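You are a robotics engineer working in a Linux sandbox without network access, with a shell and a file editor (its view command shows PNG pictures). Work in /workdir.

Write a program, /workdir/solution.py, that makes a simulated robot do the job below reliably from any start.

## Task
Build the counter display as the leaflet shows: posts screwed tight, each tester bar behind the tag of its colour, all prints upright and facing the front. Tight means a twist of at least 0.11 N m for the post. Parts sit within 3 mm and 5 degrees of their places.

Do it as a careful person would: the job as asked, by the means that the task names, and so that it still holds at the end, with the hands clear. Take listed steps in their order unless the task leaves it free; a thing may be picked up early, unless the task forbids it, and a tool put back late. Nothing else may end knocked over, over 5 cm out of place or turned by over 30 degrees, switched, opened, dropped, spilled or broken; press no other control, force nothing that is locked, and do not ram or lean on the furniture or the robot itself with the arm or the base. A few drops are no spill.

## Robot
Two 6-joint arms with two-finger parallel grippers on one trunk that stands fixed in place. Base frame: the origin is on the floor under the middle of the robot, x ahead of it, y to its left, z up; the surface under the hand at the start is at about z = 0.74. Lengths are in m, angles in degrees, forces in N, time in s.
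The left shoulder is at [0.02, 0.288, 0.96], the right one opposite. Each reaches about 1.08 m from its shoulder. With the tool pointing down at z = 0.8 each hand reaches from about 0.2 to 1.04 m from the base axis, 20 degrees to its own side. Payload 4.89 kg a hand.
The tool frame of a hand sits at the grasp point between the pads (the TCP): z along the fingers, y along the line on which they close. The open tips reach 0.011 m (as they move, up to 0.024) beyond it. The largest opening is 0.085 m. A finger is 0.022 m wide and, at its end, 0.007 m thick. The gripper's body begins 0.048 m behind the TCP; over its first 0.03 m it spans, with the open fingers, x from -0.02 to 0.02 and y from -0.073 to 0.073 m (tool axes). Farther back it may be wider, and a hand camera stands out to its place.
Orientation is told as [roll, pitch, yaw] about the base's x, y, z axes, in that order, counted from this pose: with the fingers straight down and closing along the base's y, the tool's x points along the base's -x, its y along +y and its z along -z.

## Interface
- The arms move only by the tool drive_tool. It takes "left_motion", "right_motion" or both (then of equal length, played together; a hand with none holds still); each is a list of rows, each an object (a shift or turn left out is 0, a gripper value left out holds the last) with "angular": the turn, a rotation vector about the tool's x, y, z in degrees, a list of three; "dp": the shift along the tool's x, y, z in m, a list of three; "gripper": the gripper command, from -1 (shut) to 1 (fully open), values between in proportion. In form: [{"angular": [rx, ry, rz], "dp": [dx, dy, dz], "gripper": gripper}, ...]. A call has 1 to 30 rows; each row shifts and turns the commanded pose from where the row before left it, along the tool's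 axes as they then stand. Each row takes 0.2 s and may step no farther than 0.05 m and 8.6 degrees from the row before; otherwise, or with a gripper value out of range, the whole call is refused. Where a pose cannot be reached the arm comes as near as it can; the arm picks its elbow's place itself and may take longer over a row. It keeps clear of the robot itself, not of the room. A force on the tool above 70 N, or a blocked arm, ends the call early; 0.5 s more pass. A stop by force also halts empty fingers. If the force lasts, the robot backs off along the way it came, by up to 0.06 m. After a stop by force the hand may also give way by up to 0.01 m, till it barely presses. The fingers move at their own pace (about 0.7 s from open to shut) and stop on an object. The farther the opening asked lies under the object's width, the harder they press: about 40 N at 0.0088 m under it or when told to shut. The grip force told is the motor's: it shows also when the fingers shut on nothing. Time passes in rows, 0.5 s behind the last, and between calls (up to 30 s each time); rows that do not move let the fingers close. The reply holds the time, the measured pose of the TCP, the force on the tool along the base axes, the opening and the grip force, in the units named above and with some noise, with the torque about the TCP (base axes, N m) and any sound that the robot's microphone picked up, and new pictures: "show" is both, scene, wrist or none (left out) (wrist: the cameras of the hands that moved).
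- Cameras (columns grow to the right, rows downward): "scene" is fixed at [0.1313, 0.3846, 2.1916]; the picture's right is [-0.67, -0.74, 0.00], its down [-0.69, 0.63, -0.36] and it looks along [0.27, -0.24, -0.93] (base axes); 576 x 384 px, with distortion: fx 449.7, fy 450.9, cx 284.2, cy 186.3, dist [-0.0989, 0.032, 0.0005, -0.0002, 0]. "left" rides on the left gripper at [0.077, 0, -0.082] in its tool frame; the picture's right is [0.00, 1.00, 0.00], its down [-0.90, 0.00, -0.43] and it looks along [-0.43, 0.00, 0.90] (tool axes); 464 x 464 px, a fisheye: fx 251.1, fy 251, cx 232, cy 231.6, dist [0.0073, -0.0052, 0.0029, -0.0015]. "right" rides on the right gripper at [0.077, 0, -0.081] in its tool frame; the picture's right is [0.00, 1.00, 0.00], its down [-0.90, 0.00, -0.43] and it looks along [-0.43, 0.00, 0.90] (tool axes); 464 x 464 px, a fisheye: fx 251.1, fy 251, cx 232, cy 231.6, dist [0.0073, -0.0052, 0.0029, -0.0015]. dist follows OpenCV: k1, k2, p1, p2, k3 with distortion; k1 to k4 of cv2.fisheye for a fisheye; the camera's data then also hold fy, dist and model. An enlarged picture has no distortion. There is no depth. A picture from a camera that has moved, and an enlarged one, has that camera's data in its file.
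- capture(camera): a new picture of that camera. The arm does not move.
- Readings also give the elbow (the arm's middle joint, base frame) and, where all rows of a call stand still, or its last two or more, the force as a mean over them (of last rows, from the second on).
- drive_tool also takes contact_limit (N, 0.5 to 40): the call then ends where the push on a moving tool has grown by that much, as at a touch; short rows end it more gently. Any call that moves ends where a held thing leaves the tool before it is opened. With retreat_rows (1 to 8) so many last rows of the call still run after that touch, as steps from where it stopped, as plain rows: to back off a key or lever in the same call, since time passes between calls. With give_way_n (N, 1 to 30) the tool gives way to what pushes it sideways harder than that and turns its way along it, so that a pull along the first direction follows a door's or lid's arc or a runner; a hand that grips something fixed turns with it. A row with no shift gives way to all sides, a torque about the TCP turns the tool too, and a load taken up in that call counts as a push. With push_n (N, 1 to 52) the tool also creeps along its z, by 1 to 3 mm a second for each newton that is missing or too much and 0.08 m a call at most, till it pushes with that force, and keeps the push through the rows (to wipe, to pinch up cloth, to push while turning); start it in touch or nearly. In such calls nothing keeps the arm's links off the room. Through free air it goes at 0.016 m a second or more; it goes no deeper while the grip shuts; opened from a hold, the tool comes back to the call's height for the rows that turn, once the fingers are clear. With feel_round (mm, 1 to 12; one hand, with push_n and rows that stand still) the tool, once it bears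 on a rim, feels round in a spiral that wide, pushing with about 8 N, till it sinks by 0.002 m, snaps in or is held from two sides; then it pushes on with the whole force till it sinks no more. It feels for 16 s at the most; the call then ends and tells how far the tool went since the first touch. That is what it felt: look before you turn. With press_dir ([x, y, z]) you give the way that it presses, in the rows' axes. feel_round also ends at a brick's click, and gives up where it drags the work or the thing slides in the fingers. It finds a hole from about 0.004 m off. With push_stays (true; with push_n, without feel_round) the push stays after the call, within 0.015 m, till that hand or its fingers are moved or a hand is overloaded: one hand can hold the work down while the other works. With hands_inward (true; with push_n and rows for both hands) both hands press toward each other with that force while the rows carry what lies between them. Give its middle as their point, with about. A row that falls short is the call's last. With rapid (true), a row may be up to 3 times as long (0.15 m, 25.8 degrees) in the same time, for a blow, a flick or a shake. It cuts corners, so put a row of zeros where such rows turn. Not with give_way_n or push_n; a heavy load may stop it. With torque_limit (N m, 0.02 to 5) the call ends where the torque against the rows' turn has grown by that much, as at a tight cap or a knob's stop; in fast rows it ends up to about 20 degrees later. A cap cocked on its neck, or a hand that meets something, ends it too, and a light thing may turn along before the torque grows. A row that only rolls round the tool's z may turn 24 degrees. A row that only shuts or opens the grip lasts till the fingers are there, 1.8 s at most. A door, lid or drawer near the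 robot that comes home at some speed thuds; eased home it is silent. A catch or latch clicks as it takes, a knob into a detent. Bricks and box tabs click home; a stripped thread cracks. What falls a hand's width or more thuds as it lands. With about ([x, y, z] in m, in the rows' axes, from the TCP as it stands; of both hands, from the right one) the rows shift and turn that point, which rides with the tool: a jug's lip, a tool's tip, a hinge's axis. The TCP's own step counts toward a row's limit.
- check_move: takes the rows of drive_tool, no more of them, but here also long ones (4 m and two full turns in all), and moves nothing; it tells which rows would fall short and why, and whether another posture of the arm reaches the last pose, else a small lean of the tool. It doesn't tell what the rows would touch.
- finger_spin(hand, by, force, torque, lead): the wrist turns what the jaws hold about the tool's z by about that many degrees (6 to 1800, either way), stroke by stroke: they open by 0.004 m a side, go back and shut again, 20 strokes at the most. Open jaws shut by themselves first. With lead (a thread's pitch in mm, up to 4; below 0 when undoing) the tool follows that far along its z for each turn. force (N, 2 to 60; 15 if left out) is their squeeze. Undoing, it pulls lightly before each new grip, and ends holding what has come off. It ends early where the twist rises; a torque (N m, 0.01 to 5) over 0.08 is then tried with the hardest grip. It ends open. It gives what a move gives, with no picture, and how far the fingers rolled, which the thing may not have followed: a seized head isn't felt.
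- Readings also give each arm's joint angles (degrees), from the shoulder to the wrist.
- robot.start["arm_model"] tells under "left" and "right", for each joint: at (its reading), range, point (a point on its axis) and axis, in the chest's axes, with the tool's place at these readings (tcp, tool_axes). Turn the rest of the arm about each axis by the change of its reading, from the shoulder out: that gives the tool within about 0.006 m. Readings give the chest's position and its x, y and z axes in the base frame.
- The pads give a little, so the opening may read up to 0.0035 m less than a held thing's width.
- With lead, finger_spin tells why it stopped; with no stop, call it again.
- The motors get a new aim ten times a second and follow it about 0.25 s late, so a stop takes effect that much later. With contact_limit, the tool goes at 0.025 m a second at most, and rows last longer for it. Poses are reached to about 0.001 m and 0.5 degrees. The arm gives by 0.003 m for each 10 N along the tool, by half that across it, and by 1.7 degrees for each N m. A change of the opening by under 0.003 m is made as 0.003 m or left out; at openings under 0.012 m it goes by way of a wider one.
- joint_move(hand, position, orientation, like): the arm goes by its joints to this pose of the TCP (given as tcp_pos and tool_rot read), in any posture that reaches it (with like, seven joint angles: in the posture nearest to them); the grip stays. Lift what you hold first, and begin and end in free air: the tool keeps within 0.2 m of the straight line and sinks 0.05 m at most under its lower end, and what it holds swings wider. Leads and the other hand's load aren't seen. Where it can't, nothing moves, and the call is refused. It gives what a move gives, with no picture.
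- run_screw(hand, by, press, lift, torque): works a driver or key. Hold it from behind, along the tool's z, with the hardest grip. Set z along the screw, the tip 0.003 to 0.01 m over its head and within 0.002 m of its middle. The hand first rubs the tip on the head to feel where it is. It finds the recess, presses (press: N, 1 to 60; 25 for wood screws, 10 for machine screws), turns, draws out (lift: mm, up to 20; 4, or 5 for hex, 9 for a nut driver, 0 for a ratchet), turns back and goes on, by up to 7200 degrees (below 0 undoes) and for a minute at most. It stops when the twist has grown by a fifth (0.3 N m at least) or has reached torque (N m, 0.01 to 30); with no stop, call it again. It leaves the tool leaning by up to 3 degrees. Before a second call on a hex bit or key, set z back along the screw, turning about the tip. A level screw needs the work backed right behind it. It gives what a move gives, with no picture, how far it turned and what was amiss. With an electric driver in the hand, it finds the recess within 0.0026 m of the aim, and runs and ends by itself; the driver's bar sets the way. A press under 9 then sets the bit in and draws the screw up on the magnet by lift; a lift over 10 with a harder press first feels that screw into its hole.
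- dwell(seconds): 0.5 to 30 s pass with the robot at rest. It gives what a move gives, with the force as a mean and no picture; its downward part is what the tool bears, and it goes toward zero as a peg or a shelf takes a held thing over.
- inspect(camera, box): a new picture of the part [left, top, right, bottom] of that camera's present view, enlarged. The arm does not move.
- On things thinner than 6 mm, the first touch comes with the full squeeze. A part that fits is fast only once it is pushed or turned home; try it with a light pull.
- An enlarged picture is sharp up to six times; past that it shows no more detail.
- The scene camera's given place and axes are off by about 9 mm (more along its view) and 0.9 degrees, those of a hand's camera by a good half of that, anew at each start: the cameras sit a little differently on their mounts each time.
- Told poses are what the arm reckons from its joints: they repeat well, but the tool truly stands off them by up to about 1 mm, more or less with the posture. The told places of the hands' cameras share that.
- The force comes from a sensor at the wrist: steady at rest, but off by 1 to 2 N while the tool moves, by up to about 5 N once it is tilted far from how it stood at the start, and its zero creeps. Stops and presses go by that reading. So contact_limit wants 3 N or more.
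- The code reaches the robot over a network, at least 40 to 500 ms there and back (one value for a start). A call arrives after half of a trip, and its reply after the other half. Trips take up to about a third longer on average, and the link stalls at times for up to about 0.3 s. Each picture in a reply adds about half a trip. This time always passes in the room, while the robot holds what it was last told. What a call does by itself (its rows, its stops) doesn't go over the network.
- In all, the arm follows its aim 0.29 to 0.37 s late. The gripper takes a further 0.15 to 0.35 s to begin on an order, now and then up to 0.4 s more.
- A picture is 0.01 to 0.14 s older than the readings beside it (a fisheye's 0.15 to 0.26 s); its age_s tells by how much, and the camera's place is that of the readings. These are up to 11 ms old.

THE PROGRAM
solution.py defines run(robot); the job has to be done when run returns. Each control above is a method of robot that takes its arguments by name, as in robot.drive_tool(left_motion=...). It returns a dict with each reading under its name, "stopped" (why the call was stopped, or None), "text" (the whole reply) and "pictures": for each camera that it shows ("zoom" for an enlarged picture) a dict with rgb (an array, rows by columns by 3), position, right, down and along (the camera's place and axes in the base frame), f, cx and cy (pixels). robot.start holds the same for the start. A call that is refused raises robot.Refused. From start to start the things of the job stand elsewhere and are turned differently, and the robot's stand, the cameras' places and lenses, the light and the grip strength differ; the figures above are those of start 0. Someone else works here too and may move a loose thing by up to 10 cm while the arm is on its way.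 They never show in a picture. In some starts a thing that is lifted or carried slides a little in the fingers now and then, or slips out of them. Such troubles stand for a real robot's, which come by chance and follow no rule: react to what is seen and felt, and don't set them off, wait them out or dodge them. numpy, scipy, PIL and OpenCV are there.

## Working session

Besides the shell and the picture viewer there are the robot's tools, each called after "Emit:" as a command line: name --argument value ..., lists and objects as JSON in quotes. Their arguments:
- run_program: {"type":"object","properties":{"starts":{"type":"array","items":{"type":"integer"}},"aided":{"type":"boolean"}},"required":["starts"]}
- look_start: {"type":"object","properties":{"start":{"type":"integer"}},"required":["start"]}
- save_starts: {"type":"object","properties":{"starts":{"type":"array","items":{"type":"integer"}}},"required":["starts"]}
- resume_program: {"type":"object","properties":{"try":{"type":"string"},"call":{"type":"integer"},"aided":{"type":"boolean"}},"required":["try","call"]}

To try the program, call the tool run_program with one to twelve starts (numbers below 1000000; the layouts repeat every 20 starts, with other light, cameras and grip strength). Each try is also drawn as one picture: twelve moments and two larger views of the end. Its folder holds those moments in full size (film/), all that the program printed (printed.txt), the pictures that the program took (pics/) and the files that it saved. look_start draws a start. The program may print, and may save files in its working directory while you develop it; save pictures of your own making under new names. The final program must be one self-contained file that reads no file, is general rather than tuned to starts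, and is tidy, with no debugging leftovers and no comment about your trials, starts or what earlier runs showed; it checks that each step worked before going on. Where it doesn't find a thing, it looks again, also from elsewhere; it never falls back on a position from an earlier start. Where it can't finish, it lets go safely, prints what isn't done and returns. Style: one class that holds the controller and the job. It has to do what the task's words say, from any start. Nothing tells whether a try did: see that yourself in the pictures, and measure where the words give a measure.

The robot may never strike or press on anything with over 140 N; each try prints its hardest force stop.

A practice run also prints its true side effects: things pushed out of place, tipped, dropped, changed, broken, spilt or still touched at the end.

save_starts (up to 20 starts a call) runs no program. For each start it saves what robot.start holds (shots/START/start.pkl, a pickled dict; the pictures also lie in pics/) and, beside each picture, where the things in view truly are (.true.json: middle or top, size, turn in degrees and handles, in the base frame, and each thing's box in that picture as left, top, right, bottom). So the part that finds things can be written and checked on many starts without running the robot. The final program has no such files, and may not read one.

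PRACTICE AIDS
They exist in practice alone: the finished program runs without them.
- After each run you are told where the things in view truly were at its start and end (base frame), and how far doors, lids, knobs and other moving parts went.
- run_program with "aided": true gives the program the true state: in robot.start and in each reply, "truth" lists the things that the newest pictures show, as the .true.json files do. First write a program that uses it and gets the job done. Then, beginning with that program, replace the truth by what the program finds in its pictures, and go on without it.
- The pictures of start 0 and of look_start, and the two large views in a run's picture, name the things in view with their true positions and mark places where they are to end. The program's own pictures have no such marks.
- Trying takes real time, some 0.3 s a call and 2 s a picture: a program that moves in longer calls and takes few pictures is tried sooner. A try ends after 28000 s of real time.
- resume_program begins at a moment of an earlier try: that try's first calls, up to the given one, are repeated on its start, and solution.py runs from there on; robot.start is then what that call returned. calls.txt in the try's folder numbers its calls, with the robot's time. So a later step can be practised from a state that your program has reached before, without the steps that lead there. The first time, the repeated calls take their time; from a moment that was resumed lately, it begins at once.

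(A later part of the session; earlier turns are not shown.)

```bash
cd /workdir; cat src/b_motion.py src/c_vision.py
```

```text
class DisplayBuilder:
    """Looks, plans and drives both arms to build the display. A failed step raises RuntimeError."""

    def __init__(self, robot):
        self.robot = robot
        self.robot = Spy(robot)  #DEV
        self.state = robot.start
        self.random = np.random.default_rng(0)
        self.shapes = {kind: make_shape(**spec) for kind, spec in SHAPES.items()}
        self.grasps = {kind: make_grasps(self.shapes[kind], ways) for kind, ways in GRASPS.items()}
        self.aim = {hand: self.tool(hand) for hand in SIDE}
        self.mount = {hand: np.eye(4) for hand in SIDE}
        self.held = {hand: None for hand in SIDE}
        self.table = 0.74
        self.base = self.thing("base")
        self.things = [self.base] + [self.thing(kind, colour) for kind, colour, _, _ in LEAFLET]
        self.built = self.thing("base")
        self.built.members = [self.base]
        for part, (_, _, carrier, place) in zip(self.things[1:], LEAFLET):
            part.carrier, part.seat = self.things[carrier], frame(np.multiply(place, MM))
        self.room = [boxes_of([(-1, 0.15, -1, 1, 0, 2)], 1)]
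        self.unseen = []
        self.wall = 0.6
        self.wood, self.first_view = {}, {}
        for hand in SIDE:
            self.view_of(hand, robot.start["pictures"][hand])

    def thing(self, kind, colour=None):
        return Record(kind=kind, colour=colour, name=f"{colour} {kind}" if colour else kind,
                      shape=self.shapes[kind], pose=None, hold=None, grasp=None, carrier=None, seat=None,
                      placed=False, lost=True, tried=[], doubts=[], members=[])

    # ------------------------------------------------------------------ driving

    def tool(self, hand):
        turn = Rotation.from_euler("xyz", self.state[hand + "_tool_rot"], degrees=True).as_rotvec()
        return frame(self.state[hand + "_tcp_pos"], turn) @ DOWN

    def width(self, hand):
        return self.state[hand + "_grip_width"]

    def drive(self, hand, *poses, step=0.04, **limits):
        """Moves the tool straight through these poses; tells whether it got there."""
        stations = [self.aim[hand]]
        for pose in poses:
            shift, turn = map(np.linalg.norm, difference(stations[-1], pose))
            count = int(max(shift / step, turn / (7 * DEG))) + 1
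            stations.extend(between(stations[-1], pose, np.arange(1, count + 1) / count))
        steps = inverse(np.array(stations[:-1])) @ np.array(stations[1:])
        turns = Rotation.from_matrix(steps[:, :3, :3]).as_rotvec(degrees=True)
        rows = [{"dp": s[:3, 3].tolist(), "angular": t.tolist()} for s, t in zip(steps, turns)]
        rows += [] if limits else [{"dp": [0, 0, 0]}] * 2
        for first in range(0, len(rows), 30):
            self.state = self.robot.drive_tool(**{hand + "_motion": rows[first:first + 30]}, **limits)
            if self.state["stopped"]:
                break
        shift, turn = map(np.linalg.norm, difference(self.tool(hand), poses[-1]))
        arrived = not self.state["stopped"] and shift < 0.005 and turn < 2 * DEG
        if not arrived and not (limits and "changed by as much" in (self.state["stopped"] or "")): self.log("  !stop", hand, self.state["stopped"], round(shift, 4), round(turn / DEG, 1))  #DEV
        self.aim[hand] = between(poses[-1], self.tool(hand), 0.3 if arrived else 1)
        self.check_hold(hand)
        return arrived

    def grip(self, hand, width):
        command = float(np.clip(width / 0.0425 - 1, -1, 1))
        self.state = self.robot.drive_tool(**{hand + "_motion": [{"gripper": command}]})

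    def holder(self, part):
        return next((hand for hand in SIDE if self.held[hand] is part), None)

    def check_hold(self, hand):
        """Keeps track of the part in this hand, and raises if it has left the fingers."""
        part = self.held[hand]
        if part:
            if self.width(hand) < part.grasp.width - 0.004 or self.state[hand + "_finger_force"] < 5:
                self.held[hand] = None
                part.pose, part.lost = self.tool(hand) @ part.hold, True
                raise RuntimeError(f"the {part.name} has left the fingers")
            part.pose = self.tool(hand) @ part.hold

    # ------------------------------------------------------------------ planning

    def arm(self, hand, tools):
        """For tool poses: which the arm reaches, its last joint's angle, and its three wrist housings."""
        side, hub, along = SIDE[hand], HUB[hand], tools[:, :3, 2]
        wrist = tools[:, :3, 3] - 0.242 * along
        offset = wrist - hub
        span = np.hypot(offset[:, 0], offset[:, 1])
        heading = np.arctan2(offset[:, 1], offset[:, 0]) + side * np.arcsin(0.1333 / np.maximum(span, 0.14))
        lateral = np.stack([-np.sin(heading), np.cos(heading), 0 * heading], 1)
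        link = np.cross(along, lateral)
        middle = wrist - 0.1 * unit(link)
        outer = middle + side * 0.1333 * lateral
        roll = np.arctan2((link * tools[:, :3, 1]).sum(1), -(link * tools[:, :3, 0]).sum(1))
        reach = np.linalg.norm(outer - hub, axis=1)
        good = ((reach > 0.25) & (reach < 0.805) & (span > 0.25) & (np.abs(roll) < 165 * DEG)
                & (np.linalg.norm(link, axis=1) > 0.45) & (unit(link)[:, 2] > -0.6) & (along[:, 2] < 0.1)
                & (outer[:, 1] + 0.062 < self.wall))
        return good, roll, np.stack([wrist, middle, outer], 1)

    def placed_boxes(self, things):
        return [(t.pose @ t.shape.boxes[0], t.shape.boxes[1]) for t in things if not t.lost]

    def obstacles(self, *ignored):
        """Boxes of the room and of all things that are neither in a hand nor named here."""
        skipped = [id(t) for t in (*ignored, *self.held.values())]
        table = boxes_of([(0, 2, -2, 2, 0, self.table)], 1)
        return joined([table] + self.room + self.unseen + self.placed_boxes([t for t in self.things if id(t) not in skipped]))

    def clearance(self, hand, tools, width, obstacles, load=None):
        """Least gap of the hand, its wrist and its load to the obstacles; -1 where out of reach."""
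        good, _, housings = self.arm(hand, tools)
        poses, half = joined([gripper_boxes(width)] + ([load] if load else []))
        gaps = np.full(len(tools), -1.0)
        gaps[good] = np.minimum(box_gaps(tools[good, None] @ poses, half, *obstacles).min(1),
                                box_gaps(frame(housings[good]), np.full(3, 0.045), *obstacles).min(1))
        return gaps

    def other_arm(self, hand):
        """Boxes of the other hand and of its wrist."""
        other = self.tool(OTHER[hand])
        poses, half = gripper_boxes(self.width(OTHER[hand]))
        return [(other @ poses, half), (frame(self.arm(OTHER[hand], other[None])[2][0]), np.full((3, 3), 0.06))]

    def surroundings(self, hand):
        """All obstacles to this hand, the other arm and what that holds included."""
        part = None if self.held[hand] else self.held[OTHER[hand]]
        return joined([self.obstacles()] + self.other_arm(hand) + self.placed_boxes([part] if part else []))

    def route(self, hand, start, goal, width, obstacles, load=None):
        """Waypoints that rise, cross well clear of the obstacles and come down on the goal, or None."""
        obstacles = joined([obstacles, boxes_of([(0, 2, -2, 2, 0, self.table + 0.02)], 1)])

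        def raised(pose, margin):
            poses = frame(np.arange(0, max(0.01, 1.22 - pose[2, 3]), 0.03)[:, None] * Z) @ pose
            gaps = self.clearance(hand, poses, width, obstacles, load)
            free = np.logical_and.accumulate(gaps[1:] > min(gaps[0], 0) - MM)
            return poses[np.append(True, free) & (gaps > margin)]

        def crossing(a, b, bulge):
            rolls = self.arm(hand, np.array([a, b]))[1]
            a, b = np.array([a, b]) @ frame(turn=-rolls[:, None] * Z)
            shift, turn = map(np.linalg.norm, difference(a, b))
            count = (shift + np.linalg.norm(bulge)) / 0.02 + (turn + np.ptp(rolls)) / (5 * DEG)
            shares = np.linspace(0, 1, int(count) + 2)[:, None]
            poses = between(a, b, shares[:, 0]) @ frame(turn=(rolls[0] + shares * (rolls[1] - rolls[0])) * Z)
            return frame(np.sin(np.pi * shares) * bulge) @ poses

        def length(way):
            a, b, bulge = way
            return a[2, 3] + b[2, 3] + np.linalg.norm(a[:3, 3] - b[:3, 3]) + 1.5 * np.linalg.norm(bulge)

        bulges = [up * Z - near * X for up in (0, 0.06, 0.12) for near in (0, 0.1, 0.2)]
        for margin in (0.025, 0.015, 0.006):
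            for way in sorted(itertools.product(raised(start, margin), raised(goal, margin), bulges), key=length)[:300]:
                poses = crossing(*way)
                if all(self.clearance(hand, some, width, obstacles, load).min() > margin for some in (poses[::5], poses)):
                    return [poses[0], *poses[:-1:5], poses[-1], poses[-1], goal]
        return None

    def load(self, part, hold):
        return hold @ part.shape.boxes[0], part.shape.boxes[1]

    def travel(self, hand, goal):
        """Takes the hand, with what it holds, to this pose round all known obstacles."""
        part = self.held[hand]
        way = self.route(hand, self.tool(hand), goal, self.width(hand), self.surroundings(hand),
                         part and self.load(part, part.hold))
        if way is None:
            raise RuntimeError(f"no free way for the {hand} hand")
        if not self.drive(hand, *way):
            raise RuntimeError(f"the {hand} hand was stopped on its way")

    def park(self, hand):
        if np.linalg.norm(self.tool(hand)[:3, 3] - PARKING[hand]) > 0.02:
            self.travel(hand, frame(PARKING[hand]) @ DOWN)

    # ------------------------------------------------------------------ seeing

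    def view_of(self, hand, picture):
        """A picture with its camera, its colours and the distances to its edges by direction."""
        rgb = picture["rgb"].astype(np.float32)
        view = Record(hand=hand, tool=self.tool(hand), width=self.width(hand), rgb=cv2.GaussianBlur(rgb, (0, 0), 0.7),
                      told=from_axes(*(picture[key] for key in ("right", "down", "along", "position"))),
                      focal=np.array([picture["f"], picture.get("fy", picture["f"])]),
                      centre=np.array([picture["cx"], picture["cy"]]), limit=np.array(rgb.shape[1::-1]) - 1,
                      lens=[*picture["dist"][3::-1], 1] if picture.get("model") == "fisheye" else None)
        view.raw = picture  #DEV
        first = self.first_view.setdefault(hand, view)
        view.tool = view.told @ inverse(first.told) @ first.tool
        view.camera = self.camera(view, self.mount[hand])
        across = (np.stack(np.meshgrid(*[np.arange(1.5, n, 4) for n in view.limit]), -1) - view.centre) / view.focal
        radius = np.linalg.norm(across, axis=2, keepdims=True)
        view.rays = unit(np.dstack([across, radius / np.tan(radius) if view.lens else np.ones_like(radius)]))

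        tone = np.log(view.rgb + 25)
        slopes = np.stack([cv2.Sobel(tone, cv2.CV_32F, *order) / 8 for order in ((1, 0), (0, 1))])
        channel = (slopes ** 2).sum(0).argmax(2)
        dx, dy = np.take_along_axis(slopes, channel[None, ..., None], 3)[..., 0]
        view.faint = max(0.012, 2.2 * np.median(np.hypot(dx, dy)))
        edges = cv2.Canny(*(np.int16(d / view.faint * 100) for d in (dx, dy)), 100, 160, L2gradient=True) > 0
        direction = np.arctan2(dy, dx)
        view.edge_distance = np.stack([
            cv2.distanceTransform(np.uint8(~edges | (np.abs(np.sin(direction - k * np.pi / 8)) > 0.35)), cv2.DIST_L2, 3)
            for k in range(8)])

        red, green, blue = np.log(cv2.GaussianBlur(rgb, (0, 0), 1.2) + 4).transpose(2, 0, 1)
        hues = np.dstack([red - green, blue - green, green])
        if hand not in self.wood:
            below = hues[1::4, 1::4][(view.rays @ view.camera[:3, :3].T)[..., 2] < -0.6]
            bright = below[below[:, 2] > np.median(below[:, 2])]
            warmth = bright[:, 0] - bright[:, 1]
            self.wood[hand] = np.median(bright[warmth > np.percentile(warmth, 65)], axis=0)
        view.hues, view.likeness = hues - self.wood[hand], {}
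        return view

    def camera(self, view, mount):
        return view.tool @ mount @ inverse(view.tool) @ view.told

    def photograph(self, hand, points=None):
        """A picture from where the hand is, enlarged on these points if they are given."""
        if points is not None:
            first = self.first_view[hand]
            pixels = project(first, points, self.tool(hand) @ inverse(first.tool) @ self.camera(first, self.mount[hand]))[0]
            low, high = np.clip([pixels.min(0) - 12, pixels.max(0) + 12], 0, first.limit)
            side = max((high - low).max(), 90)
            if side < 260:
                corner = np.clip((low + high - side) / 2, 0, first.limit - side)
                box = [int(v) for v in (*corner, *(corner + side))]
                return self.view_of(hand, self.robot.inspect(camera=hand, box=box)["pictures"]["zoom"])
        return self.view_of(hand, self.robot.capture(camera=hand)["pictures"][hand])

    def viewpoints(self, hand, points, distance, count):
        """Pictures of these points from several directions within the hand's reach."""
        self.park(OTHER[hand])
        target = (points.min(0) + points.max(0)) / 2
        leans = [(0, 0, 0)] + [lean * DEG * np.array([np.cos(a), np.sin(a), 0])
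                               for lean in (15, 28, 40) for a in np.arange(8) * np.pi / 4]
        poses = (frame(turn=leans)[:, None] @ frame(turn=np.arange(12)[:, None] * 30 * DEG * Z) @ DOWN).reshape(-1, 4, 4)
        poses[:, :3, 3] = target - poses[:, :3, :3] @ (LENS + distance * unit(Z - 0.15 * X))
        poses = poses[(self.clearance(hand, poses, self.width(hand), self.surroundings(hand)) > 0.025)
                      & (np.abs(self.arm(hand, poses)[1]) < 115 * DEG)]

        def turns(pose):
            return Rotation.from_matrix(poses[:, :3, :3] @ pose[:3, :3].T).magnitude()

        views = []
        while len(views) < count and len(poses):
            cost = (2 * np.linalg.norm(poses[:, :3, 3] - self.tool(hand)[:3, 3], axis=1)
                    + 0.4 * turns(self.tool(hand)) + (3 if views else 8) * (1 + poses[:, 2, 2]))
            if views:
                cost -= np.min([(0.2 + 0.3 * count) * np.minimum(turns(view.tool), 1.3)
                                + 4 * np.minimum(np.linalg.norm(poses[:, :3, 2] - view.tool[:3, 2], axis=1), 0.45)
                                for view in views], axis=0)
            pose, poses = poses[cost.argmin()], np.delete(poses, cost.argmin(), 0)
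            self.travel(hand, pose)
            views.append(self.photograph(hand, points))
        return views
```

```bash
cd /workdir; cat src/d_fit.py
```

```text
    # ------------------------------------------------------------------ fitting shapes to pictures

    def likeness(self, view, colour):
        """How much each pixel looks like this colour, from 0 to 1."""
        if colour not in view.likeness:
            near, far, slack, dark, light = COLOURS[colour]
            offset, run = view.hues[..., :2] - near, np.subtract(far, near)
            share = np.clip(offset @ run / (run @ run), 0, 1)
            miss = ((offset - share[..., None] * run) ** 2).sum(2) / slack ** 2
            tone = view.hues[..., 2]
            view.likeness[colour] = np.exp(-0.5 * (miss + ((tone - np.clip(tone, dark, light)) / 0.2) ** 2))
        return view.likeness[colour]

    def others(self, part):
        """Boxes of the things whose places are known, but for this one and its members."""
        return self.placed_boxes([t for t in self.things if not any(t is own for own in (part, *part.members))])

    def sights(self, views, part):
        """The views, each with a coarse map of how far it sees before the gripper or a thing other than the part."""
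        known = self.others(part)
        result = []
        for view in views:
            poses, half = gripper_boxes(view.width)
            eye, rays = view.camera[:3, 3], view.rays @ view.camera[:3, :3].T
            depth = np.full(rays.shape[:2], 9, np.float32)
            for pose, size in zip(*joined(known + [(view.tool @ poses[:-1], half[:-1])])):
                away, reach = np.linalg.norm(pose[:3, 3] - eye), np.linalg.norm(size)
                near = rays @ (pose[:3, 3] - eye) > (np.sqrt(away ** 2 - reach ** 2) if away > reach else -1)
                depth[near] = np.minimum(depth[near], ray_box(eye, rays[near], pose, size))
            result.append((view, cv2.erode(depth, np.ones((2, 2)), anchor=(0, 0))))
        return result

    def sample(self, sight, points):
        """Pixels of points, their rows and columns, their distances, and which are in free view."""
        view, depth = sight
        pixels, distance = project(view, points)
        column, row = np.moveaxis(np.clip(pixels + 0.5, 0, view.limit).astype(int), -1, 0)
        inside = ((pixels > 3) & (pixels < view.limit - 3)).all(-1)
        return pixels, (row, column), distance, inside & (depth[row // 4, column // 4] > distance - 0.003)

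    def unhidden(self, shape, pose, eye):
        """Which of a shape's edge samples the shape's other pieces don't hide."""
        points = outline(shape, pose, eye)[0]
        free = np.ones(len(points), bool)
        for index, (box, half) in enumerate(zip(*shape.boxes)):
            hidden = ray_box(points, unit(eye - points), pose @ box, half - 0.3 * MM) < np.inf
            free &= ~hidden | (shape.owner == index)
        return free

    def colour_fit(self, part, poses, sights, chosen=slice(None)):
        """For each pose, how well the part's faces show their colours."""
        shape, match, seen = part.shape, 0, 0
        spots = carry(poses, shape.spot[chosen])
        facing = shape.facing[chosen] @ np.swapaxes(poses[:, :3, :3], 1, 2)
        for sight in sights:
            view = sight[0]
            _, at, distance, free = self.sample(sight, spots)
            weight = free * np.maximum(((view.camera[:3, 3] - spots) * facing).sum(-1) / distance, 0)
            for colour in set(shape.colour[chosen]):
                image = self.likeness(view, part.colour if colour == "own" else colour)
                match = match + (weight * (shape.colour[chosen] == colour) * image[at]).sum(1)
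            seen = seen + weight.sum(1)
        return match / (seen + 0.01 * len(spots[0]))

    def rate(self, part, poses, sights, blur, count=None, like=None):
        """For each pose, from 0 to 1, how well the pictures show the part there, give or take the blur."""
        shape, edge, seen, halo, rims = part.shape, 0, 0, 0, 1e-6
        for sight in sights:
            view, eye = sight[0], sight[0].camera[:3, 3]
            points, along, out, shows, rim = outline(shape, poses, eye, count)
            pixels, at, distance, free = self.sample(sight, points)
            if like is not None:
                free &= self.unhidden(shape, like, eye)[:count]
            run = project(view, points + MM * along)[0] - pixels
            direction = np.round(np.arctan2(run[..., 0], -run[..., 1]) * 8 / np.pi).astype(int) % 8
            scale = view.focal[0] / distance
            weight = (shows & free) * np.minimum(np.linalg.norm(run, axis=-1) / (MM * scale), 1)
            weight *= np.where(rim, 1, 0.5)
            miss = view.edge_distance[(direction, *at)] / np.maximum(blur * scale, 1.2)
            edge, seen = edge + (weight * np.exp(-0.5 * miss ** 2)).sum(1), seen + weight.sum(1)
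            beside = self.sample(sight, points + (0.003 + blur) * out)[1]
            weight = weight * (rim & (shape.owner[:count] >= 0))
            halo = halo + (weight * (1 - self.likeness(view, part.colour or shape.colour[0])[beside])).sum(1)
            rims = rims + weight.sum(1)
        edge = edge / (seen + 0.025 * len(sights) * min(points.shape[1], 400))
        colour = self.colour_fit(part, poses, sights, slice(count))
        self.terms = edge, colour, halo / rims, seen / points.shape[1] / len(sights)  #DEV
        return edge * (0.3 + 0.7 * np.sqrt(colour)) * (0.7 + 0.3 * halo / rims)

    def varied(self, pose, pivot, changes):
        """The pose, shifted and turned by rows of six numbers along and about the pivot's axes."""
        return pivot @ frame(changes[..., :3], changes[..., 3:]) @ inverse(pivot) @ pose

    def climb(self, part, pose, sights, pivot, spread, rounds=5):
        """The best pose round the given one, by random samples that draw ever closer together."""
        best, spread = np.zeros((1, 6)), np.array(spread, float)
        blur = max(spread[:3].max(), spread[3:].max() * part.shape.size / 3) / 2
        for _ in range(rounds):
            tried = best[self.random.integers(len(best), size=250)] + self.random.normal(size=(250, 6)) * spread
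            tried = np.vstack([best, tried])
            scores = self.rate(part, self.varied(pose, pivot, tried), sights, min(blur, 0.005), 140,
                               self.varied(pose, pivot, best[0]))
            best = tried[np.argsort(-scores)[:8]]
            spread, blur = spread * 0.55, blur * 0.6
        return self.varied(pose, pivot, best[0])

    def edge_matches(self, shape, pose, sight, reach):
        """Points of the shape, the picture's edges within so many pixels of them, and the edges' normals."""
        view, eye = sight[0], sight[0].camera[:3, 3]
        points, along, _, shows, _ = outline(shape, pose, eye)
        pixels, _, distance, free = self.sample(sight, points)
        run = project(view, points + MM * along)[0] - pixels
        keep = (shows & free & self.unhidden(shape, pose, eye)
                & (np.linalg.norm(run, axis=1) > 0.3 * MM * view.focal[0] / distance))
        points, pixels, run = points[keep], pixels[keep], unit(run[keep])
        normal = run[:, ::-1] * (1, -1)
        if not keep.any():
            return np.zeros((0, 3)), pixels, normal
        steps = np.arange(-reach - 1, reach + 1.1, 0.5)
        profile = np.mean([cv2.remap(view.rgb, np.float32((pixels + k * run)[:, None] + steps[:, None] * normal[:, None]),
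                                     None, cv2.INTER_CUBIC) for k in (-1.5, 0, 1.5)], axis=0)
        slope = np.linalg.norm(profile[:, 2:] - profile[:, :-2], axis=2)
        before, here, after = slope[:, :-2], slope[:, 1:-1], slope[:, 2:]
        peaks = (here >= before) & (here > after) & (here > view.faint * (profile.mean((1, 2))[:, None] + 25))
        best = np.arange(len(points)), (np.sqrt(here) * peaks * np.exp(-(steps[2:-2] / reach) ** 2)).argmax(1)
        offset = steps[2:-2][best[1]] + 0.25 * (before - after)[best] / np.minimum(before - 2 * here + after, -1e-6)[best]
        found = peaks[best]
        return carry(inverse(pose), points[found]), (pixels + offset[:, None] * normal)[found], normal[found]

    def solve(self, misses, start):
        """Robust least squares of misses in pixels, each unknown being expected at 0 give or take 1."""
        x = np.array(start, float)
        for _ in range(4):
            miss = misses(x)
            slopes = np.stack([(misses(x + step) - miss) / 0.01 for step in 0.01 * np.eye(len(x))], 1)
            weighted = slopes.T / (1 + (miss / 0.6) ** 2)
            x -= np.linalg.solve(weighted @ slopes + np.eye(len(x)), weighted @ miss + x)
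        return x

    def polish(self, part, pose, sights, pivot, spread, reaches=(3, 2, 2)):
        """The pose, expected within the spread of the given one, that puts the edges on the pictures' own."""
        x = np.zeros(6)
        for reach in reaches:
            matches = [self.edge_matches(part.shape, self.varied(pose, pivot, x * spread), s, reach) for s in sights]

            def misses(x):
                moved = self.varied(pose, pivot, x * spread)
                return np.concatenate([((project(view, carry(moved, points))[0] - pixels) * normals).sum(1)
                                       for (view, _), (points, pixels, normals) in zip(sights, matches)])
            x = self.solve(misses, x)
        return self.varied(pose, pivot, x * spread)

    def score(self, part, pose, sights):
        return self.rate(part, pose[None], sights, 0.5 * MM, like=pose)[0]

    def middle(self, part, pose=None):
        return carry(part.pose if pose is None else pose, part.shape.middle[None])[0]

    def refine(self, part, pose, sights, pivot, near, far, sinks=()):
        """The pose and its score: the farther from the given one, the better it has to fit. Sinking costs least."""
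        starts = [pose] + [self.climb(part, pose, sights, pivot, far * np.repeat([1, turn], 3)) for turn in (0, 1)]
        starts += [self.climb(part, frame(-sink * Z) @ pose, sights, pivot, near / 2, 3) for sink in sinks]
        fits = [self.polish(part, start, sights, pivot, near) for start in starts]

        def worth(fit):
            shift = self.middle(part, fit) - self.middle(part, pose)
            shift[2] *= 0.3 if sinks and shift[2] < 0 else 1
            return self.score(part, fit, sights) - 12 * np.linalg.norm(shift) - 0.75 * np.linalg.norm(difference(pose, fit)[1])

        best = max(fits, key=worth)
        return best, self.score(part, best, sights)

    def settle(self, part, pose, sights, shift, turn, lift=1.0, lean=0.2):
        """Refines the pose of a part at rest, known to so many millimetres and degrees; gives its score too."""
        pivot = frame(carry(pose, part.shape.middle[None] * (1, 1, 0))[0])
        far = np.array([shift * MM, shift * MM, lift * MM, lean * DEG, lean * DEG, turn * DEG])
        return self.refine(part, pose, sights, pivot, np.minimum(far, np.repeat([0.002, 1.5 * DEG], 3)), far)

    def guesses(self, part, sights, area, rest):
        """Poses on a grid over the area, turned every way, where the pictures show the part's colour."""
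        shape = part.shape
        pitch = 0.003 if shape.size < 0.1 else 0.005
        grid = np.stack(np.meshgrid(np.arange(*area[:2], pitch), np.arange(*area[2:], pitch), [0]), -1).reshape(-1, 3)
        rest = frame(-self.middle(part, rest) * (1, 1, 0)) @ rest
        spots = carry(rest, shape.spot)
        radius = np.linalg.norm(spots[:, :2], axis=1)
        core = spots[radius < radius.min() + 0.012][:10]
        alike, seen = 0, 0.5
        for sight in sights:
            _, at, distance, free = self.sample(sight, grid[:, None] + core)
            image = np.max([self.likeness(sight[0], part.colour or colour) for colour in set(shape.colour)], axis=0)
            span = int(shape.size * sight[0].focal[0] / np.median(distance)) + 1
            image = cv2.dilate(image, np.ones((5, 5))) * (1 - 0.7 * cv2.blur(image, (span, span)))
            alike, seen = alike + (image[at] * free).sum(1), seen + free.sum(1)
        places = grid[np.argsort(-alike / seen)[:min(3000, (alike / seen > 0.2).sum() + 1)]]
        turns = 1 if radius.max() < 0.012 else int(shape.size * 180) + 12
        return (frame(places)[:, None] @ frame(turn=np.arange(turns)[:, None] / turns * 2 * np.pi * Z) @ rest).reshape(-1, 4, 4)

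    def search(self, part, views, area, astray):
        """The best pose and its score for a part in an area (x and y range), in its stand or astray."""
        known, sights, rests = self.others(part), self.sights(views, part), self.rests(part, astray)
        poses = np.concatenate([self.guesses(part, sights, area, rest) for rest in rests])

        def vacant(poses, slack):
            if not known or part.kind == "base":
                return poses
            return poses[box_gaps(poses[:, None] @ part.shape.boxes[0], part.shape.boxes[1], *joined(known)).min(1) > -slack]

        def best(poses, count, measure):
            values = [measure(poses[i:i + 4000]) for i in range(0, len(poses), 4000)]
            return poses[np.argsort(-np.concatenate([[], *values]))[:count]]

        poses = best(poses, 60000 if part.shape.size < 0.1 else 25000, lambda some: self.colour_fit(part, some, sights, slice(14)))
        poses = best(poses, 6000, lambda some: self.rate(part, some, sights, 0.004, 30))
        poses = vacant(best(poses, 3000, lambda some: self.rate(part, some, sights, 0.003, 90)), 0.006)
        lift, lean, found = 3 if astray or part.kind == "base" else 1, 2.5 * (part.kind in ("header", "shelf")), []
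        while len(poses) and len(found) < 10:
            spread = [0.003, 0.003, lift * MM, lean * DEG, lean * DEG, 0.008 / part.shape.size]
            pose = self.climb(part, poses[0], sights, frame(self.middle(part, poses[0])), spread, 3)
            found.append((pose, self.rate(part, pose[None], sights, 1.5 * MM, like=pose)[0]))
            poses = poses[self.apart(part, poses, poses[0]) > 0.012]
        result = None, 0
        for pose, _ in sorted(found, key=lambda entry: -entry[1])[:3]:
            for axis in (0 * Z, Z, Y):
                flipped = self.varied(pose, pose @ frame(part.shape.middle), np.array([0, 0, 0, *np.pi * axis]))
                if any(flipped[2, :3] @ rest[2, :3] > 0.9 for rest in rests):
                    fit, score = self.settle(part, flipped, sights, 1.5, 1, lift / 2, max(lean, 0.1))
                    score -= 0.06 * sum(np.linalg.norm(self.middle(part, fit) - spot) < 0.012 for spot in part.doubts)
                    sunk = part.kind != "base" and carry(fit, part.shape.corners)[:, 2].min() < self.table - 0.007
                    if score > result[1] and len(vacant(fit[None], 0.003)) and not sunk:
                        result = fit, score
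        return result

    def apart(self, part, poses, pose):
        """The farthest that a corner of the part moves between each of the poses and the one."""
        corners = part.shape.corners * ((0, 0, 1) if part.kind == "post" else 1)
        return np.linalg.norm(carry(poses, corners) - carry(pose, corners), axis=-1).max(-1)

    def calibrate(self, hand, count):
        """Finds how the hand's camera really sits on its mount, from several views of the base."""
        base = self.base
        views = self.viewpoints(hand, carry(base.pose, base.shape.corners), 0.35, count)
        self.keep("calibrate", views)  #DEV
        sights, matches = self.sights(views, base), []
        for sight in sights:
            pose, score = self.settle(base, base.pose, [sight], 7, 1, lift=6, lean=0.5)
            if score > 0.35:
                matches.append((sight[0], *self.edge_matches(base.shape, pose, sight, 2)))
        if len(matches) < 3:
            return False

        def unknowns(x):
            return (self.varied(self.mount[hand], frame(LENS), x[:6] * np.repeat([0.005, 0.6 * DEG], 3)),
                    self.varied(base.pose, frame(base.pose[:3, 3]), x[6:] * [0.02, 0.02, 0.005, 0, 0, 3 * DEG]))

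        def misses(x):
            mount, pose = unknowns(x)
            return np.concatenate([((project(view, carry(pose, points), self.camera(view, mount))[0] - pixels) * normals).sum(1)
                                   for view, points, pixels, normals in matches])
        x = np.zeros(12)
        for _ in range(4):
            x = self.solve(misses, x)
        self.log("  calibrated", hand, x.round(2), np.median(np.abs(misses(x))).round(3), unknowns(x)[1][:3, 3].round(4))  #DEV
        if np.median(np.abs(misses(x))) > 0.3:
            return False
        self.mount[hand], base.pose = unknowns(x)
        self.table = base.pose[2, 3]
        return True
```

```bash
cd /workdir; cat src/e_find.py src/f_grasp.py
```

```text
    # ------------------------------------------------------------------ finding things

    def rests(self, part, astray):
        """The part's poses at rest: upright in its stand or, astray, any way up on the table or a board."""
        poses = frame(turn=np.array([0 * Z] + LYING[part.kind] * astray) * DEG)
        level = self.table + (0 if part.kind == "base" else 0.004 if astray else 0.009)
        poses[:, 2, 3] = level - carry(poses, part.shape.corners)[..., 2].min(1)
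        return poses

    def look_over(self, area, count):
        """Pictures of a stretch of the table (x and y range), taken by the nearer free hand."""
        points = np.array(list(itertools.product(area[:2], area[2:], [self.table + 0.02])))
        nearer = "left" if points[:, 1].mean() > 0 else "right"
        hand = OTHER[nearer] if self.held[nearer] else nearer
        self.grip(hand, 0.085)
        views = self.viewpoints(hand, points, 0.2 + 0.4 * np.ptp(points, axis=0).max(), count)
        self.keep("over", views, area=area)  #DEV
        return views

    def seen_as(self, part):
        """What is fitted to the pictures for a part: the base counts as one with the frame built on it."""
        self.built.pose = self.base.pose
        return self.built if part is self.base else part

    def pick_out(self, part, views, area, astray):
        """Finds the part in these pictures of an area, with a closer look if in doubt; tells whether it is there."""
        model = self.seen_as(part)
        pose, score = self.search(model, views, area, astray) if views else (None, 0)
        self.log("  search %s %.2f" % (part.name, score), self.brief(part, pose))  #DEV
        if MAYBE < score < SURE:
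            self.put(part, pose)
            area = square(self.middle(model, pose), 0.01 + model.shape.size / 3)
            pose, score = self.search(model, self.look_over(area, 2) or views, area, astray)
            self.log("  closer %s %.2f" % (part.name, score), self.brief(part, pose))  #DEV
        if score > FOUND:
            if part.kind in ("tag", "bar") and pose[0, 0] < 0:
                pose = pose @ frame(turn=np.pi * Z)
            self.put(part, pose)
            part.lost = False
        return score > FOUND

    def put(self, part, pose):
        """Notes a part's pose; what has been placed on it goes along."""
        for other in self.things:
            if other.placed and other.carrier is part:
                self.put(other, pose @ inverse(part.pose) @ other.pose)
        part.pose = pose

    def find_base(self):
        """Finds the base, and by it how both cameras sit and where the room ends."""
        base, area = self.base, np.array([0.3, 1.0, -0.4, 0.5])
        self.unseen = [boxes_of([(0, 2, -2, 2, 0, self.table + 0.22)], 1)]
        views = list(self.first_view.values())
        for shift in (0, 0.1, -0.1, 0.2, None):
            pose, score = max((self.search(base, [view], area, False) for view in views),
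                              key=lambda fit: fit[1], default=(None, 0))
            self.log("  base %.2f" % score, self.brief(base, pose))  #DEV
            if score > SURE:
                break
            if shift is None:
                raise RuntimeError("the base is nowhere to be seen")
            views = self.look_over(np.array([0.4, 0.9, shift - 0.2, shift + 0.3]), 1)
        base.pose, base.lost, origin = pose, False, frame(pose[:3, 3])
        self.wall = origin[1, 3] + KEEP_OUT[0][2] * MM
        keep_out, unseen = boxes_of(KEEP_OUT), boxes_of([(-400, 400, -600, 600, 0, 110), (-400, 400, -600, -300, 0, 220)])
        self.room.append((origin @ keep_out[0], keep_out[1]))
        self.unseen = [(origin @ unseen[0], unseen[1])]
        for hand in SIDE:
            for attempt in range(4):
                if self.calibrate(hand, 4 + attempt):
                    break
                self.locate(base)
            else:
                raise RuntimeError(f"the {hand} camera doesn't show the base clearly")

    def sweep(self, parts, first):
        """Looks for these parts zone by zone: at first each only where it is likely, else everywhere."""
        for zone, kinds in ZONES:
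            missing = [p for p in parts if p.lost and (p.kind in kinds or not first)]
            if missing:
                area = np.multiply(zone, MM) + np.repeat(self.base.pose[:2, 3], 2)
                views = self.look_over(area, 3 if first else 4)
                for part in sorted(missing, key=lambda p: -p.shape.size):
                    if part.kind == "header" or not self.pick_out(part, views, area, False):
                        self.pick_out(part, views, area, True)

    def survey(self):
        """Finds all the parts."""
        for first in (True, False):
            self.sweep(self.things[1:], first)
        self.unseen = []

    def locate(self, part):
        """Finds a part again that isn't where it was, first nearby and then all over the table."""
        part.lost, unseen = True, self.unseen
        shape, middle = self.seen_as(part).shape, self.middle(part)
        top = self.table + np.ptp(shape.corners[:, 2]) + 0.01
        self.unseen = unseen + [boxes_of([(*square(middle, 0.1 + shape.size / 2), 0, top)], 1)]
        try:
            for reach in (0.12, 0.2):
                area, views = square(middle, reach), self.look_over(square(middle, reach + shape.size / 6), 3)
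                if self.pick_out(part, views, area, False) or self.pick_out(part, views, area, True):
                    return
            if part is not self.base:
                self.sweep([part], False)
        finally:
            self.unseen = unseen
        if part.lost:
            raise RuntimeError(f"the {part.name} is nowhere to be seen")

    def close_views(self, hand, points):
        """A wide picture and one enlarged on those of the points that lie nearest to the tool's axis."""
        tool = self.tool(hand)
        local = np.clip(carry(inverse(tool), points), (-0.06, -0.045, 0), (0.055, 0.045, 1))
        return [self.photograph(hand), self.photograph(hand, carry(tool, local))]

    def follow(self, part, views):
        """Updates the pose of a part at rest from close pictures; tells whether they show it."""
        model, loose = self.seen_as(part), part.kind in ("header", "shelf") and not part.placed
        pose, score = self.settle(model, part.pose, self.sights(views, model), 3, 1.5, 1.3, 1 if loose else 0.2)
        self.log("  follow %s %.2f" % (part.name, score), self.change(part, part.pose, pose), self.error(part, pose))  #DEV
        if score > SEEN:
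            self.put(part, pose)
        return score > SEEN

    def follow_hold(self, part, views):
        """Updates how the part sits between the pads; tells whether the pictures show it there."""
        tool = views[-1].tool
        near = np.array([1.5 * MM, 0.8 * MM, 1.5 * MM, 0.4 * DEG, 1.5 * DEG, 0.4 * DEG])
        pose, score = self.refine(part, tool @ part.hold, self.sights(views, part), tool @ frame(0.015 * Z),
                                  near, near * (2, 1, 2, 1, 4, 1), (0.003, 0.006, 0.009, 0.013))
        self.log("  hold %s %.2f" % (part.name, score), self.change(part, part.pose, pose), self.error(part, pose))  #DEV
        if score > MAYBE:
            part.pose, part.hold = pose, inverse(tool) @ pose
        return score > MAYBE

    # ------------------------------------------------------------------ choosing grasps

    def place(self, part):
        """Where the part goes when it is put in; a post stands on its thread until it is screwed down."""
        return part.carrier.pose @ frame(THREAD * Z * (part.kind == "post")) @ part.seat

    def hover(self, part):
        """Where the part is held to line it up: over its place, or before it if it would hide the posts."""
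        return self.place(part) @ frame(np.array([-45 * (part.kind == "header"), 0, FITS[part.kind][0] + 18]) * MM)

    def alternatives(self, part, picking):
        """Turns of the part that make no difference to a grasp, or that the closing jaws make up for."""
        if part.kind == "post":
            return frame(turn=np.arange(0, 360, 30)[:, None] * DEG * Z), np.zeros(12)
        leans = np.array([0, 4, -4, 8, -8] if picking and part.kind == "shelf" else [0])
        middle = frame(part.shape.middle)
        return middle @ frame(turn=leans[:, None] * DEG * Y) @ inverse(middle), np.abs(leans) * 0.2

    def released(self, grasp):
        return max(grasp.width + 0.005, 0.0125)

    def options(self, hand, part, grasps, picking):
        """For each grasp, its cost where the part is picked up or put in, and the part's best turn for it."""
        pose = part.pose if picking else self.place(part)
        turns, extra = self.alternatives(part, picking)
        floor = carry(pose, part.shape.corners)[:, 2].min()
        obstacles = joined([self.obstacles(part), boxes_of([(0, 2, -2, 2, 0, floor)], 1)])
        tools = pose @ turns[:, None] @ np.array([grasp.tool for grasp in grasps])
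        widths = np.array([grasp.width + 0.008 if picking else self.released(grasp) for grasp in grasps])
        costs = np.full(tools.shape[:2], np.inf)
        for width in set(widths):
            some = tools[:, widths == width].reshape(-1, 4, 4)
            path = [some, some @ frame(-0.03 * Z), some @ frame(-STANDOFF * Z), frame(0.04 * Z) @ some]
            gaps = np.min([self.clearance(hand, poses, width, obstacles) for poses in path], axis=0)
            _, roll, housings = self.arm(hand, some)
            cost = (4 * (1 + some[:, 2, 2]) + 120 * np.maximum(0.003 - gaps, 0) + np.maximum(np.abs(roll) - 1.4, 0)
                    + 6 * np.maximum(np.linalg.norm(housings[:, 2] - HUB[hand], axis=1) - 0.74, 0)
                    + 10 * np.maximum(-SIDE[hand] * some[:, 1, 3] - 0.22, 0))
            costs[:, widths == width] = np.where(gaps > 0.3 * MM, cost, np.inf).reshape(len(turns), -1)
        costs += extra[:, None]
        return costs.min(0), turns[costs.argmin(0)]

    def plan_pick(self, part):
        """The hand, the grasp and the part's turn with which it is best taken to its place."""
        grasps, obstacles = self.grasps[part.kind], self.obstacles(part)
        picks = {hand: self.options(hand, part, grasps, True) for hand in SIDE}
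        puts = {hand: self.options(hand, part, grasps, False) for hand in SIDE}
        choices = [(grasp.cost + picks[hand][0][i] + min(puts[hand][0][i], 9) + 0.3 * part.tried.count((hand, i)), hand, i)
                   for hand in SIDE for i, grasp in enumerate(grasps) if picks[hand][0][i] < np.inf]
        for cost, hand, i in sorted(choices)[:60]:
            grasp, turn = grasps[i], picks[hand][1][i]
            tool = part.pose @ turn @ grasp.tool
            if puts[hand][0][i] < np.inf:
                onward = self.hover(part) @ puts[hand][1][i]
            else:
                onward = self.plan_handover(hand, part, grasp, puts[OTHER[hand]][0])[0]
            if (onward is not None
                    and self.route(hand, self.tool(hand), tool @ frame(-STANDOFF * Z), grasp.width + 0.02, self.obstacles())
                    and self.route(hand, frame(0.03 * Z) @ tool, onward @ grasp.tool, grasp.width, obstacles,
                                   self.load(part, inverse(grasp.tool)))):
                self.log("  plan", part.name, hand, "cost %.1f" % cost, "width", grasp.width, "along", grasp.tool[:3, 2].round(2), (grasp.tool[:3, 3] / MM).round())  #DEV
                part.tried.append((hand, i))
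                return hand, grasp, turn
        raise RuntimeError(f"no hand can take the {part.name} to its place")

    def plan_handover(self, giver, part, grasp, puts):
        """The part's pose in the air and the other hand's grasp, given that hand's costs at the place."""
        taker, grasps = OTHER[giver], self.grasps[part.kind]
        poses, half = gripper_boxes(grasp.width + 0.008)
        giving = joined([(tool @ poses, half) for tool in (grasp.tool, grasp.tool @ frame(-0.03 * Z))])
        spots = frame([(x, -0.03, self.table + z) for x in (0.45, 0.55) for z in (0.3, 0.38)])
        turns = frame(turn=Rotation.random(700, random_state=1).as_rotvec()) @ frame(-part.shape.middle)
        airs = (spots[:, None] @ turns).reshape(-1, 4, 4)
        costs, obstacles = puts + [other.cost for other in grasps], self.obstacles(part)
        for i in np.argsort(costs)[:np.isfinite(costs).sum()]:
            other = grasps[i]
            poses, half = gripper_boxes(other.width + 0.016)
            backed = other.tool @ frame(-np.array([0, 0.03, STANDOFF])[:, None] * Z)
            if other.tool[:3, 2] @ grasp.tool[:3, 2] > 0.4 or box_gaps(backed[:, None] @ poses, half, *giving).min() < 0.002:
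                continue
            tools = {giver: airs @ grasp.tool, taker: airs @ other.tool}
            worth = 0
            for hand, tool in tools.items():
                good, roll, housings = self.arm(hand, tool)
                good &= self.arm(hand, tool @ frame(-STANDOFF * Z))[0]
                aside = (SIDE[hand] * (housings[..., 1] + 0.03)).min(1)
                worth = worth + np.where(good & (aside > 0.03), 5 * aside - tool[:, 2, 2] - 0.3 * np.abs(roll), -np.inf)
            best = np.argsort(-worth)[:min(40, np.isfinite(worth).sum())]
            gaps = np.minimum(self.clearance(giver, tools[giver][best], grasp.width, obstacles, self.load(part, inverse(grasp.tool))),
                              self.clearance(taker, tools[taker][best], 0.085, obstacles))
            if (gaps > 0.025).any():
                return airs[best[gaps > 0.025][0]], other
        return None, None

    # ------------------------------------------------------------------ taking and giving

    def stand_off(self, hand, part, grasp, tool):
        """Opens the jaws as far as there is room round the grasp and brings the hand in line with it."""
        obstacles = joined([self.obstacles(part)] + self.other_arm(hand))
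        widths = np.minimum(grasp.width + np.array([0.02, 0.014, 0.008]), 0.085)
        gaps = [min(self.clearance(hand, tool[None], width, obstacles)[0], 0.004) for width in widths]
        self.grip(hand, widths[np.argmax(np.array(gaps) > max(gaps) - MM)])
        self.travel(hand, tool @ frame(-STANDOFF * Z))

    def back_off(self, hand, distance=STANDOFF):
        self.drive(hand, self.aim[hand] @ frame(-distance * Z), step=0.015)

    def advance(self, hand, part, tool):
        """Brings the open jaws round the part, or backs off and raises if they meet something."""
        self.drive(hand, tool @ frame(-0.04 * Z), tool, step=0.005, contact_limit=6)
        short = np.linalg.norm(difference(self.tool(hand), tool)[0])
        if short > 0.003:
            self.drive(hand, tool @ frame(-STANDOFF * Z), step=0.015)
            raise RuntimeError(f"the {hand} hand met something on its way to the {part.name}")

    def shut_on(self, hand, part, grasp, pose):
        """Shuts the jaws on the part at this pose, or backs off and raises if they don't hold it."""
        opening = self.width(hand)
        self.grip(hand, 0)
        self.log("  shut", hand, self.width(hand), self.state[hand + "_finger_force"], self.state[hand + "_force"])  #DEV
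        if abs(self.width(hand) - grasp.width) > 0.0035 or self.state[hand + "_finger_force"] < 5:
            self.grip(hand, opening)
            self.back_off(hand)
            raise RuntimeError(f"the jaws didn't close on the {part.name}")
        self.held[hand], part.grasp, part.hold = part, grasp, inverse(self.tool(hand)) @ pose

    def let_go(self, hand, width):
        self.held[hand] = None
        self.grip(hand, width)
        self.back_off(hand)

    def approach(self, part, plan):
        """Brings open jaws round a part at rest, after a last look at it; gives the hand, grasp and turn."""
        for _ in range(5):
            if part.lost:
                self.locate(part)
            hand, grasp, turn = plan(part)
            self.park(OTHER[hand])
            self.stand_off(hand, part, grasp, part.pose @ turn @ grasp.tool)
            expected, views = part.pose, self.close_views(hand, carry(part.pose, part.shape.corners))
            self.keep("approach", views, part=part.name)  #DEV
            part.lost = not self.follow(part, views)
            if not part.lost and self.apart(part, part.pose, expected) < 0.008:
                self.advance(hand, part, part.pose @ turn @ grasp.tool)
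                return hand, grasp, turn
        raise RuntimeError(f"the {part.name} isn't seen clearly from near by")

    def pick(self, part):
        """Takes the part and lifts it out of its stand; gives the hand that holds it."""
        hand, grasp, turn = self.approach(part, self.plan_pick)
        self.shut_on(hand, part, grasp, part.pose @ turn)
        self.drive(hand, frame(0.03 * Z) @ self.aim[hand], step=0.005, contact_limit=25)
        return hand

    def hand_over(self, giver, part):
        """Passes the part to the other hand, in a grasp with which that can put it in."""
        taker = OTHER[giver]
        self.park(taker)
        self.follow_hold(part, self.close_views(giver, carry(part.pose, part.shape.corners)))
        given = Record(tool=inverse(part.hold), width=part.grasp.width)
        pose, grasp = self.plan_handover(giver, part, given, self.options(taker, part, self.grasps[part.kind], False)[0])
        if pose is None:
            self.set_down(giver)
            raise RuntimeError(f"the {part.name} can't be passed to the {taker} hand")
        self.travel(giver, pose @ given.tool)
        self.follow_hold(part, self.close_views(giver, carry(part.pose, part.shape.corners)))
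        self.stand_off(taker, part, grasp, part.pose @ grasp.tool)
        self.keep("handover", self.close_views(taker, carry(part.pose, part.shape.corners)), part=part.name)  #DEV
        self.advance(taker, part, part.pose @ grasp.tool)
        self.shut_on(taker, part, grasp, part.pose)
        self.let_go(giver, min(given.width + 0.008, 0.085))
        self.park(giver)

    def set_down(self, hand):
        """Lays what the hand holds on a free spot of the table and lets go."""
        part, base = self.held[hand], self.base.pose[:3, 3]
        spots = [base + (x, y, 0) for x in np.arange(-0.2, 0.3, 0.04) for y in np.arange(-0.5, 0.5, 0.04)]
        tools = []
        for rest, yaw in itertools.product(self.rests(part, True), np.arange(4) * np.pi / 2):
            pose = frame(turn=yaw * Z) @ frame(-self.middle(part, rest) * (1, 1, 0)) @ rest
            tools.extend(frame(np.array(spots) * (1, 1, 0) + 0.03 * Z) @ pose @ inverse(part.hold))
        tools = np.array(tools)
        gaps = self.clearance(hand, tools, self.width(hand) + 0.02, self.surroundings(hand), self.load(part, part.hold))
        cost = np.linalg.norm(tools[:, :3, 3] - self.tool(hand)[:3, 3], axis=1) + tools[:, 2, 2] - 50 * gaps
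        self.travel(hand, tools[cost.argmin()])
        self.drive(hand, frame(-0.04 * Z) @ self.aim[hand], step=0.003, contact_limit=5)
        self.let_go(hand, min(self.width(hand) + 0.012, 0.085))
```

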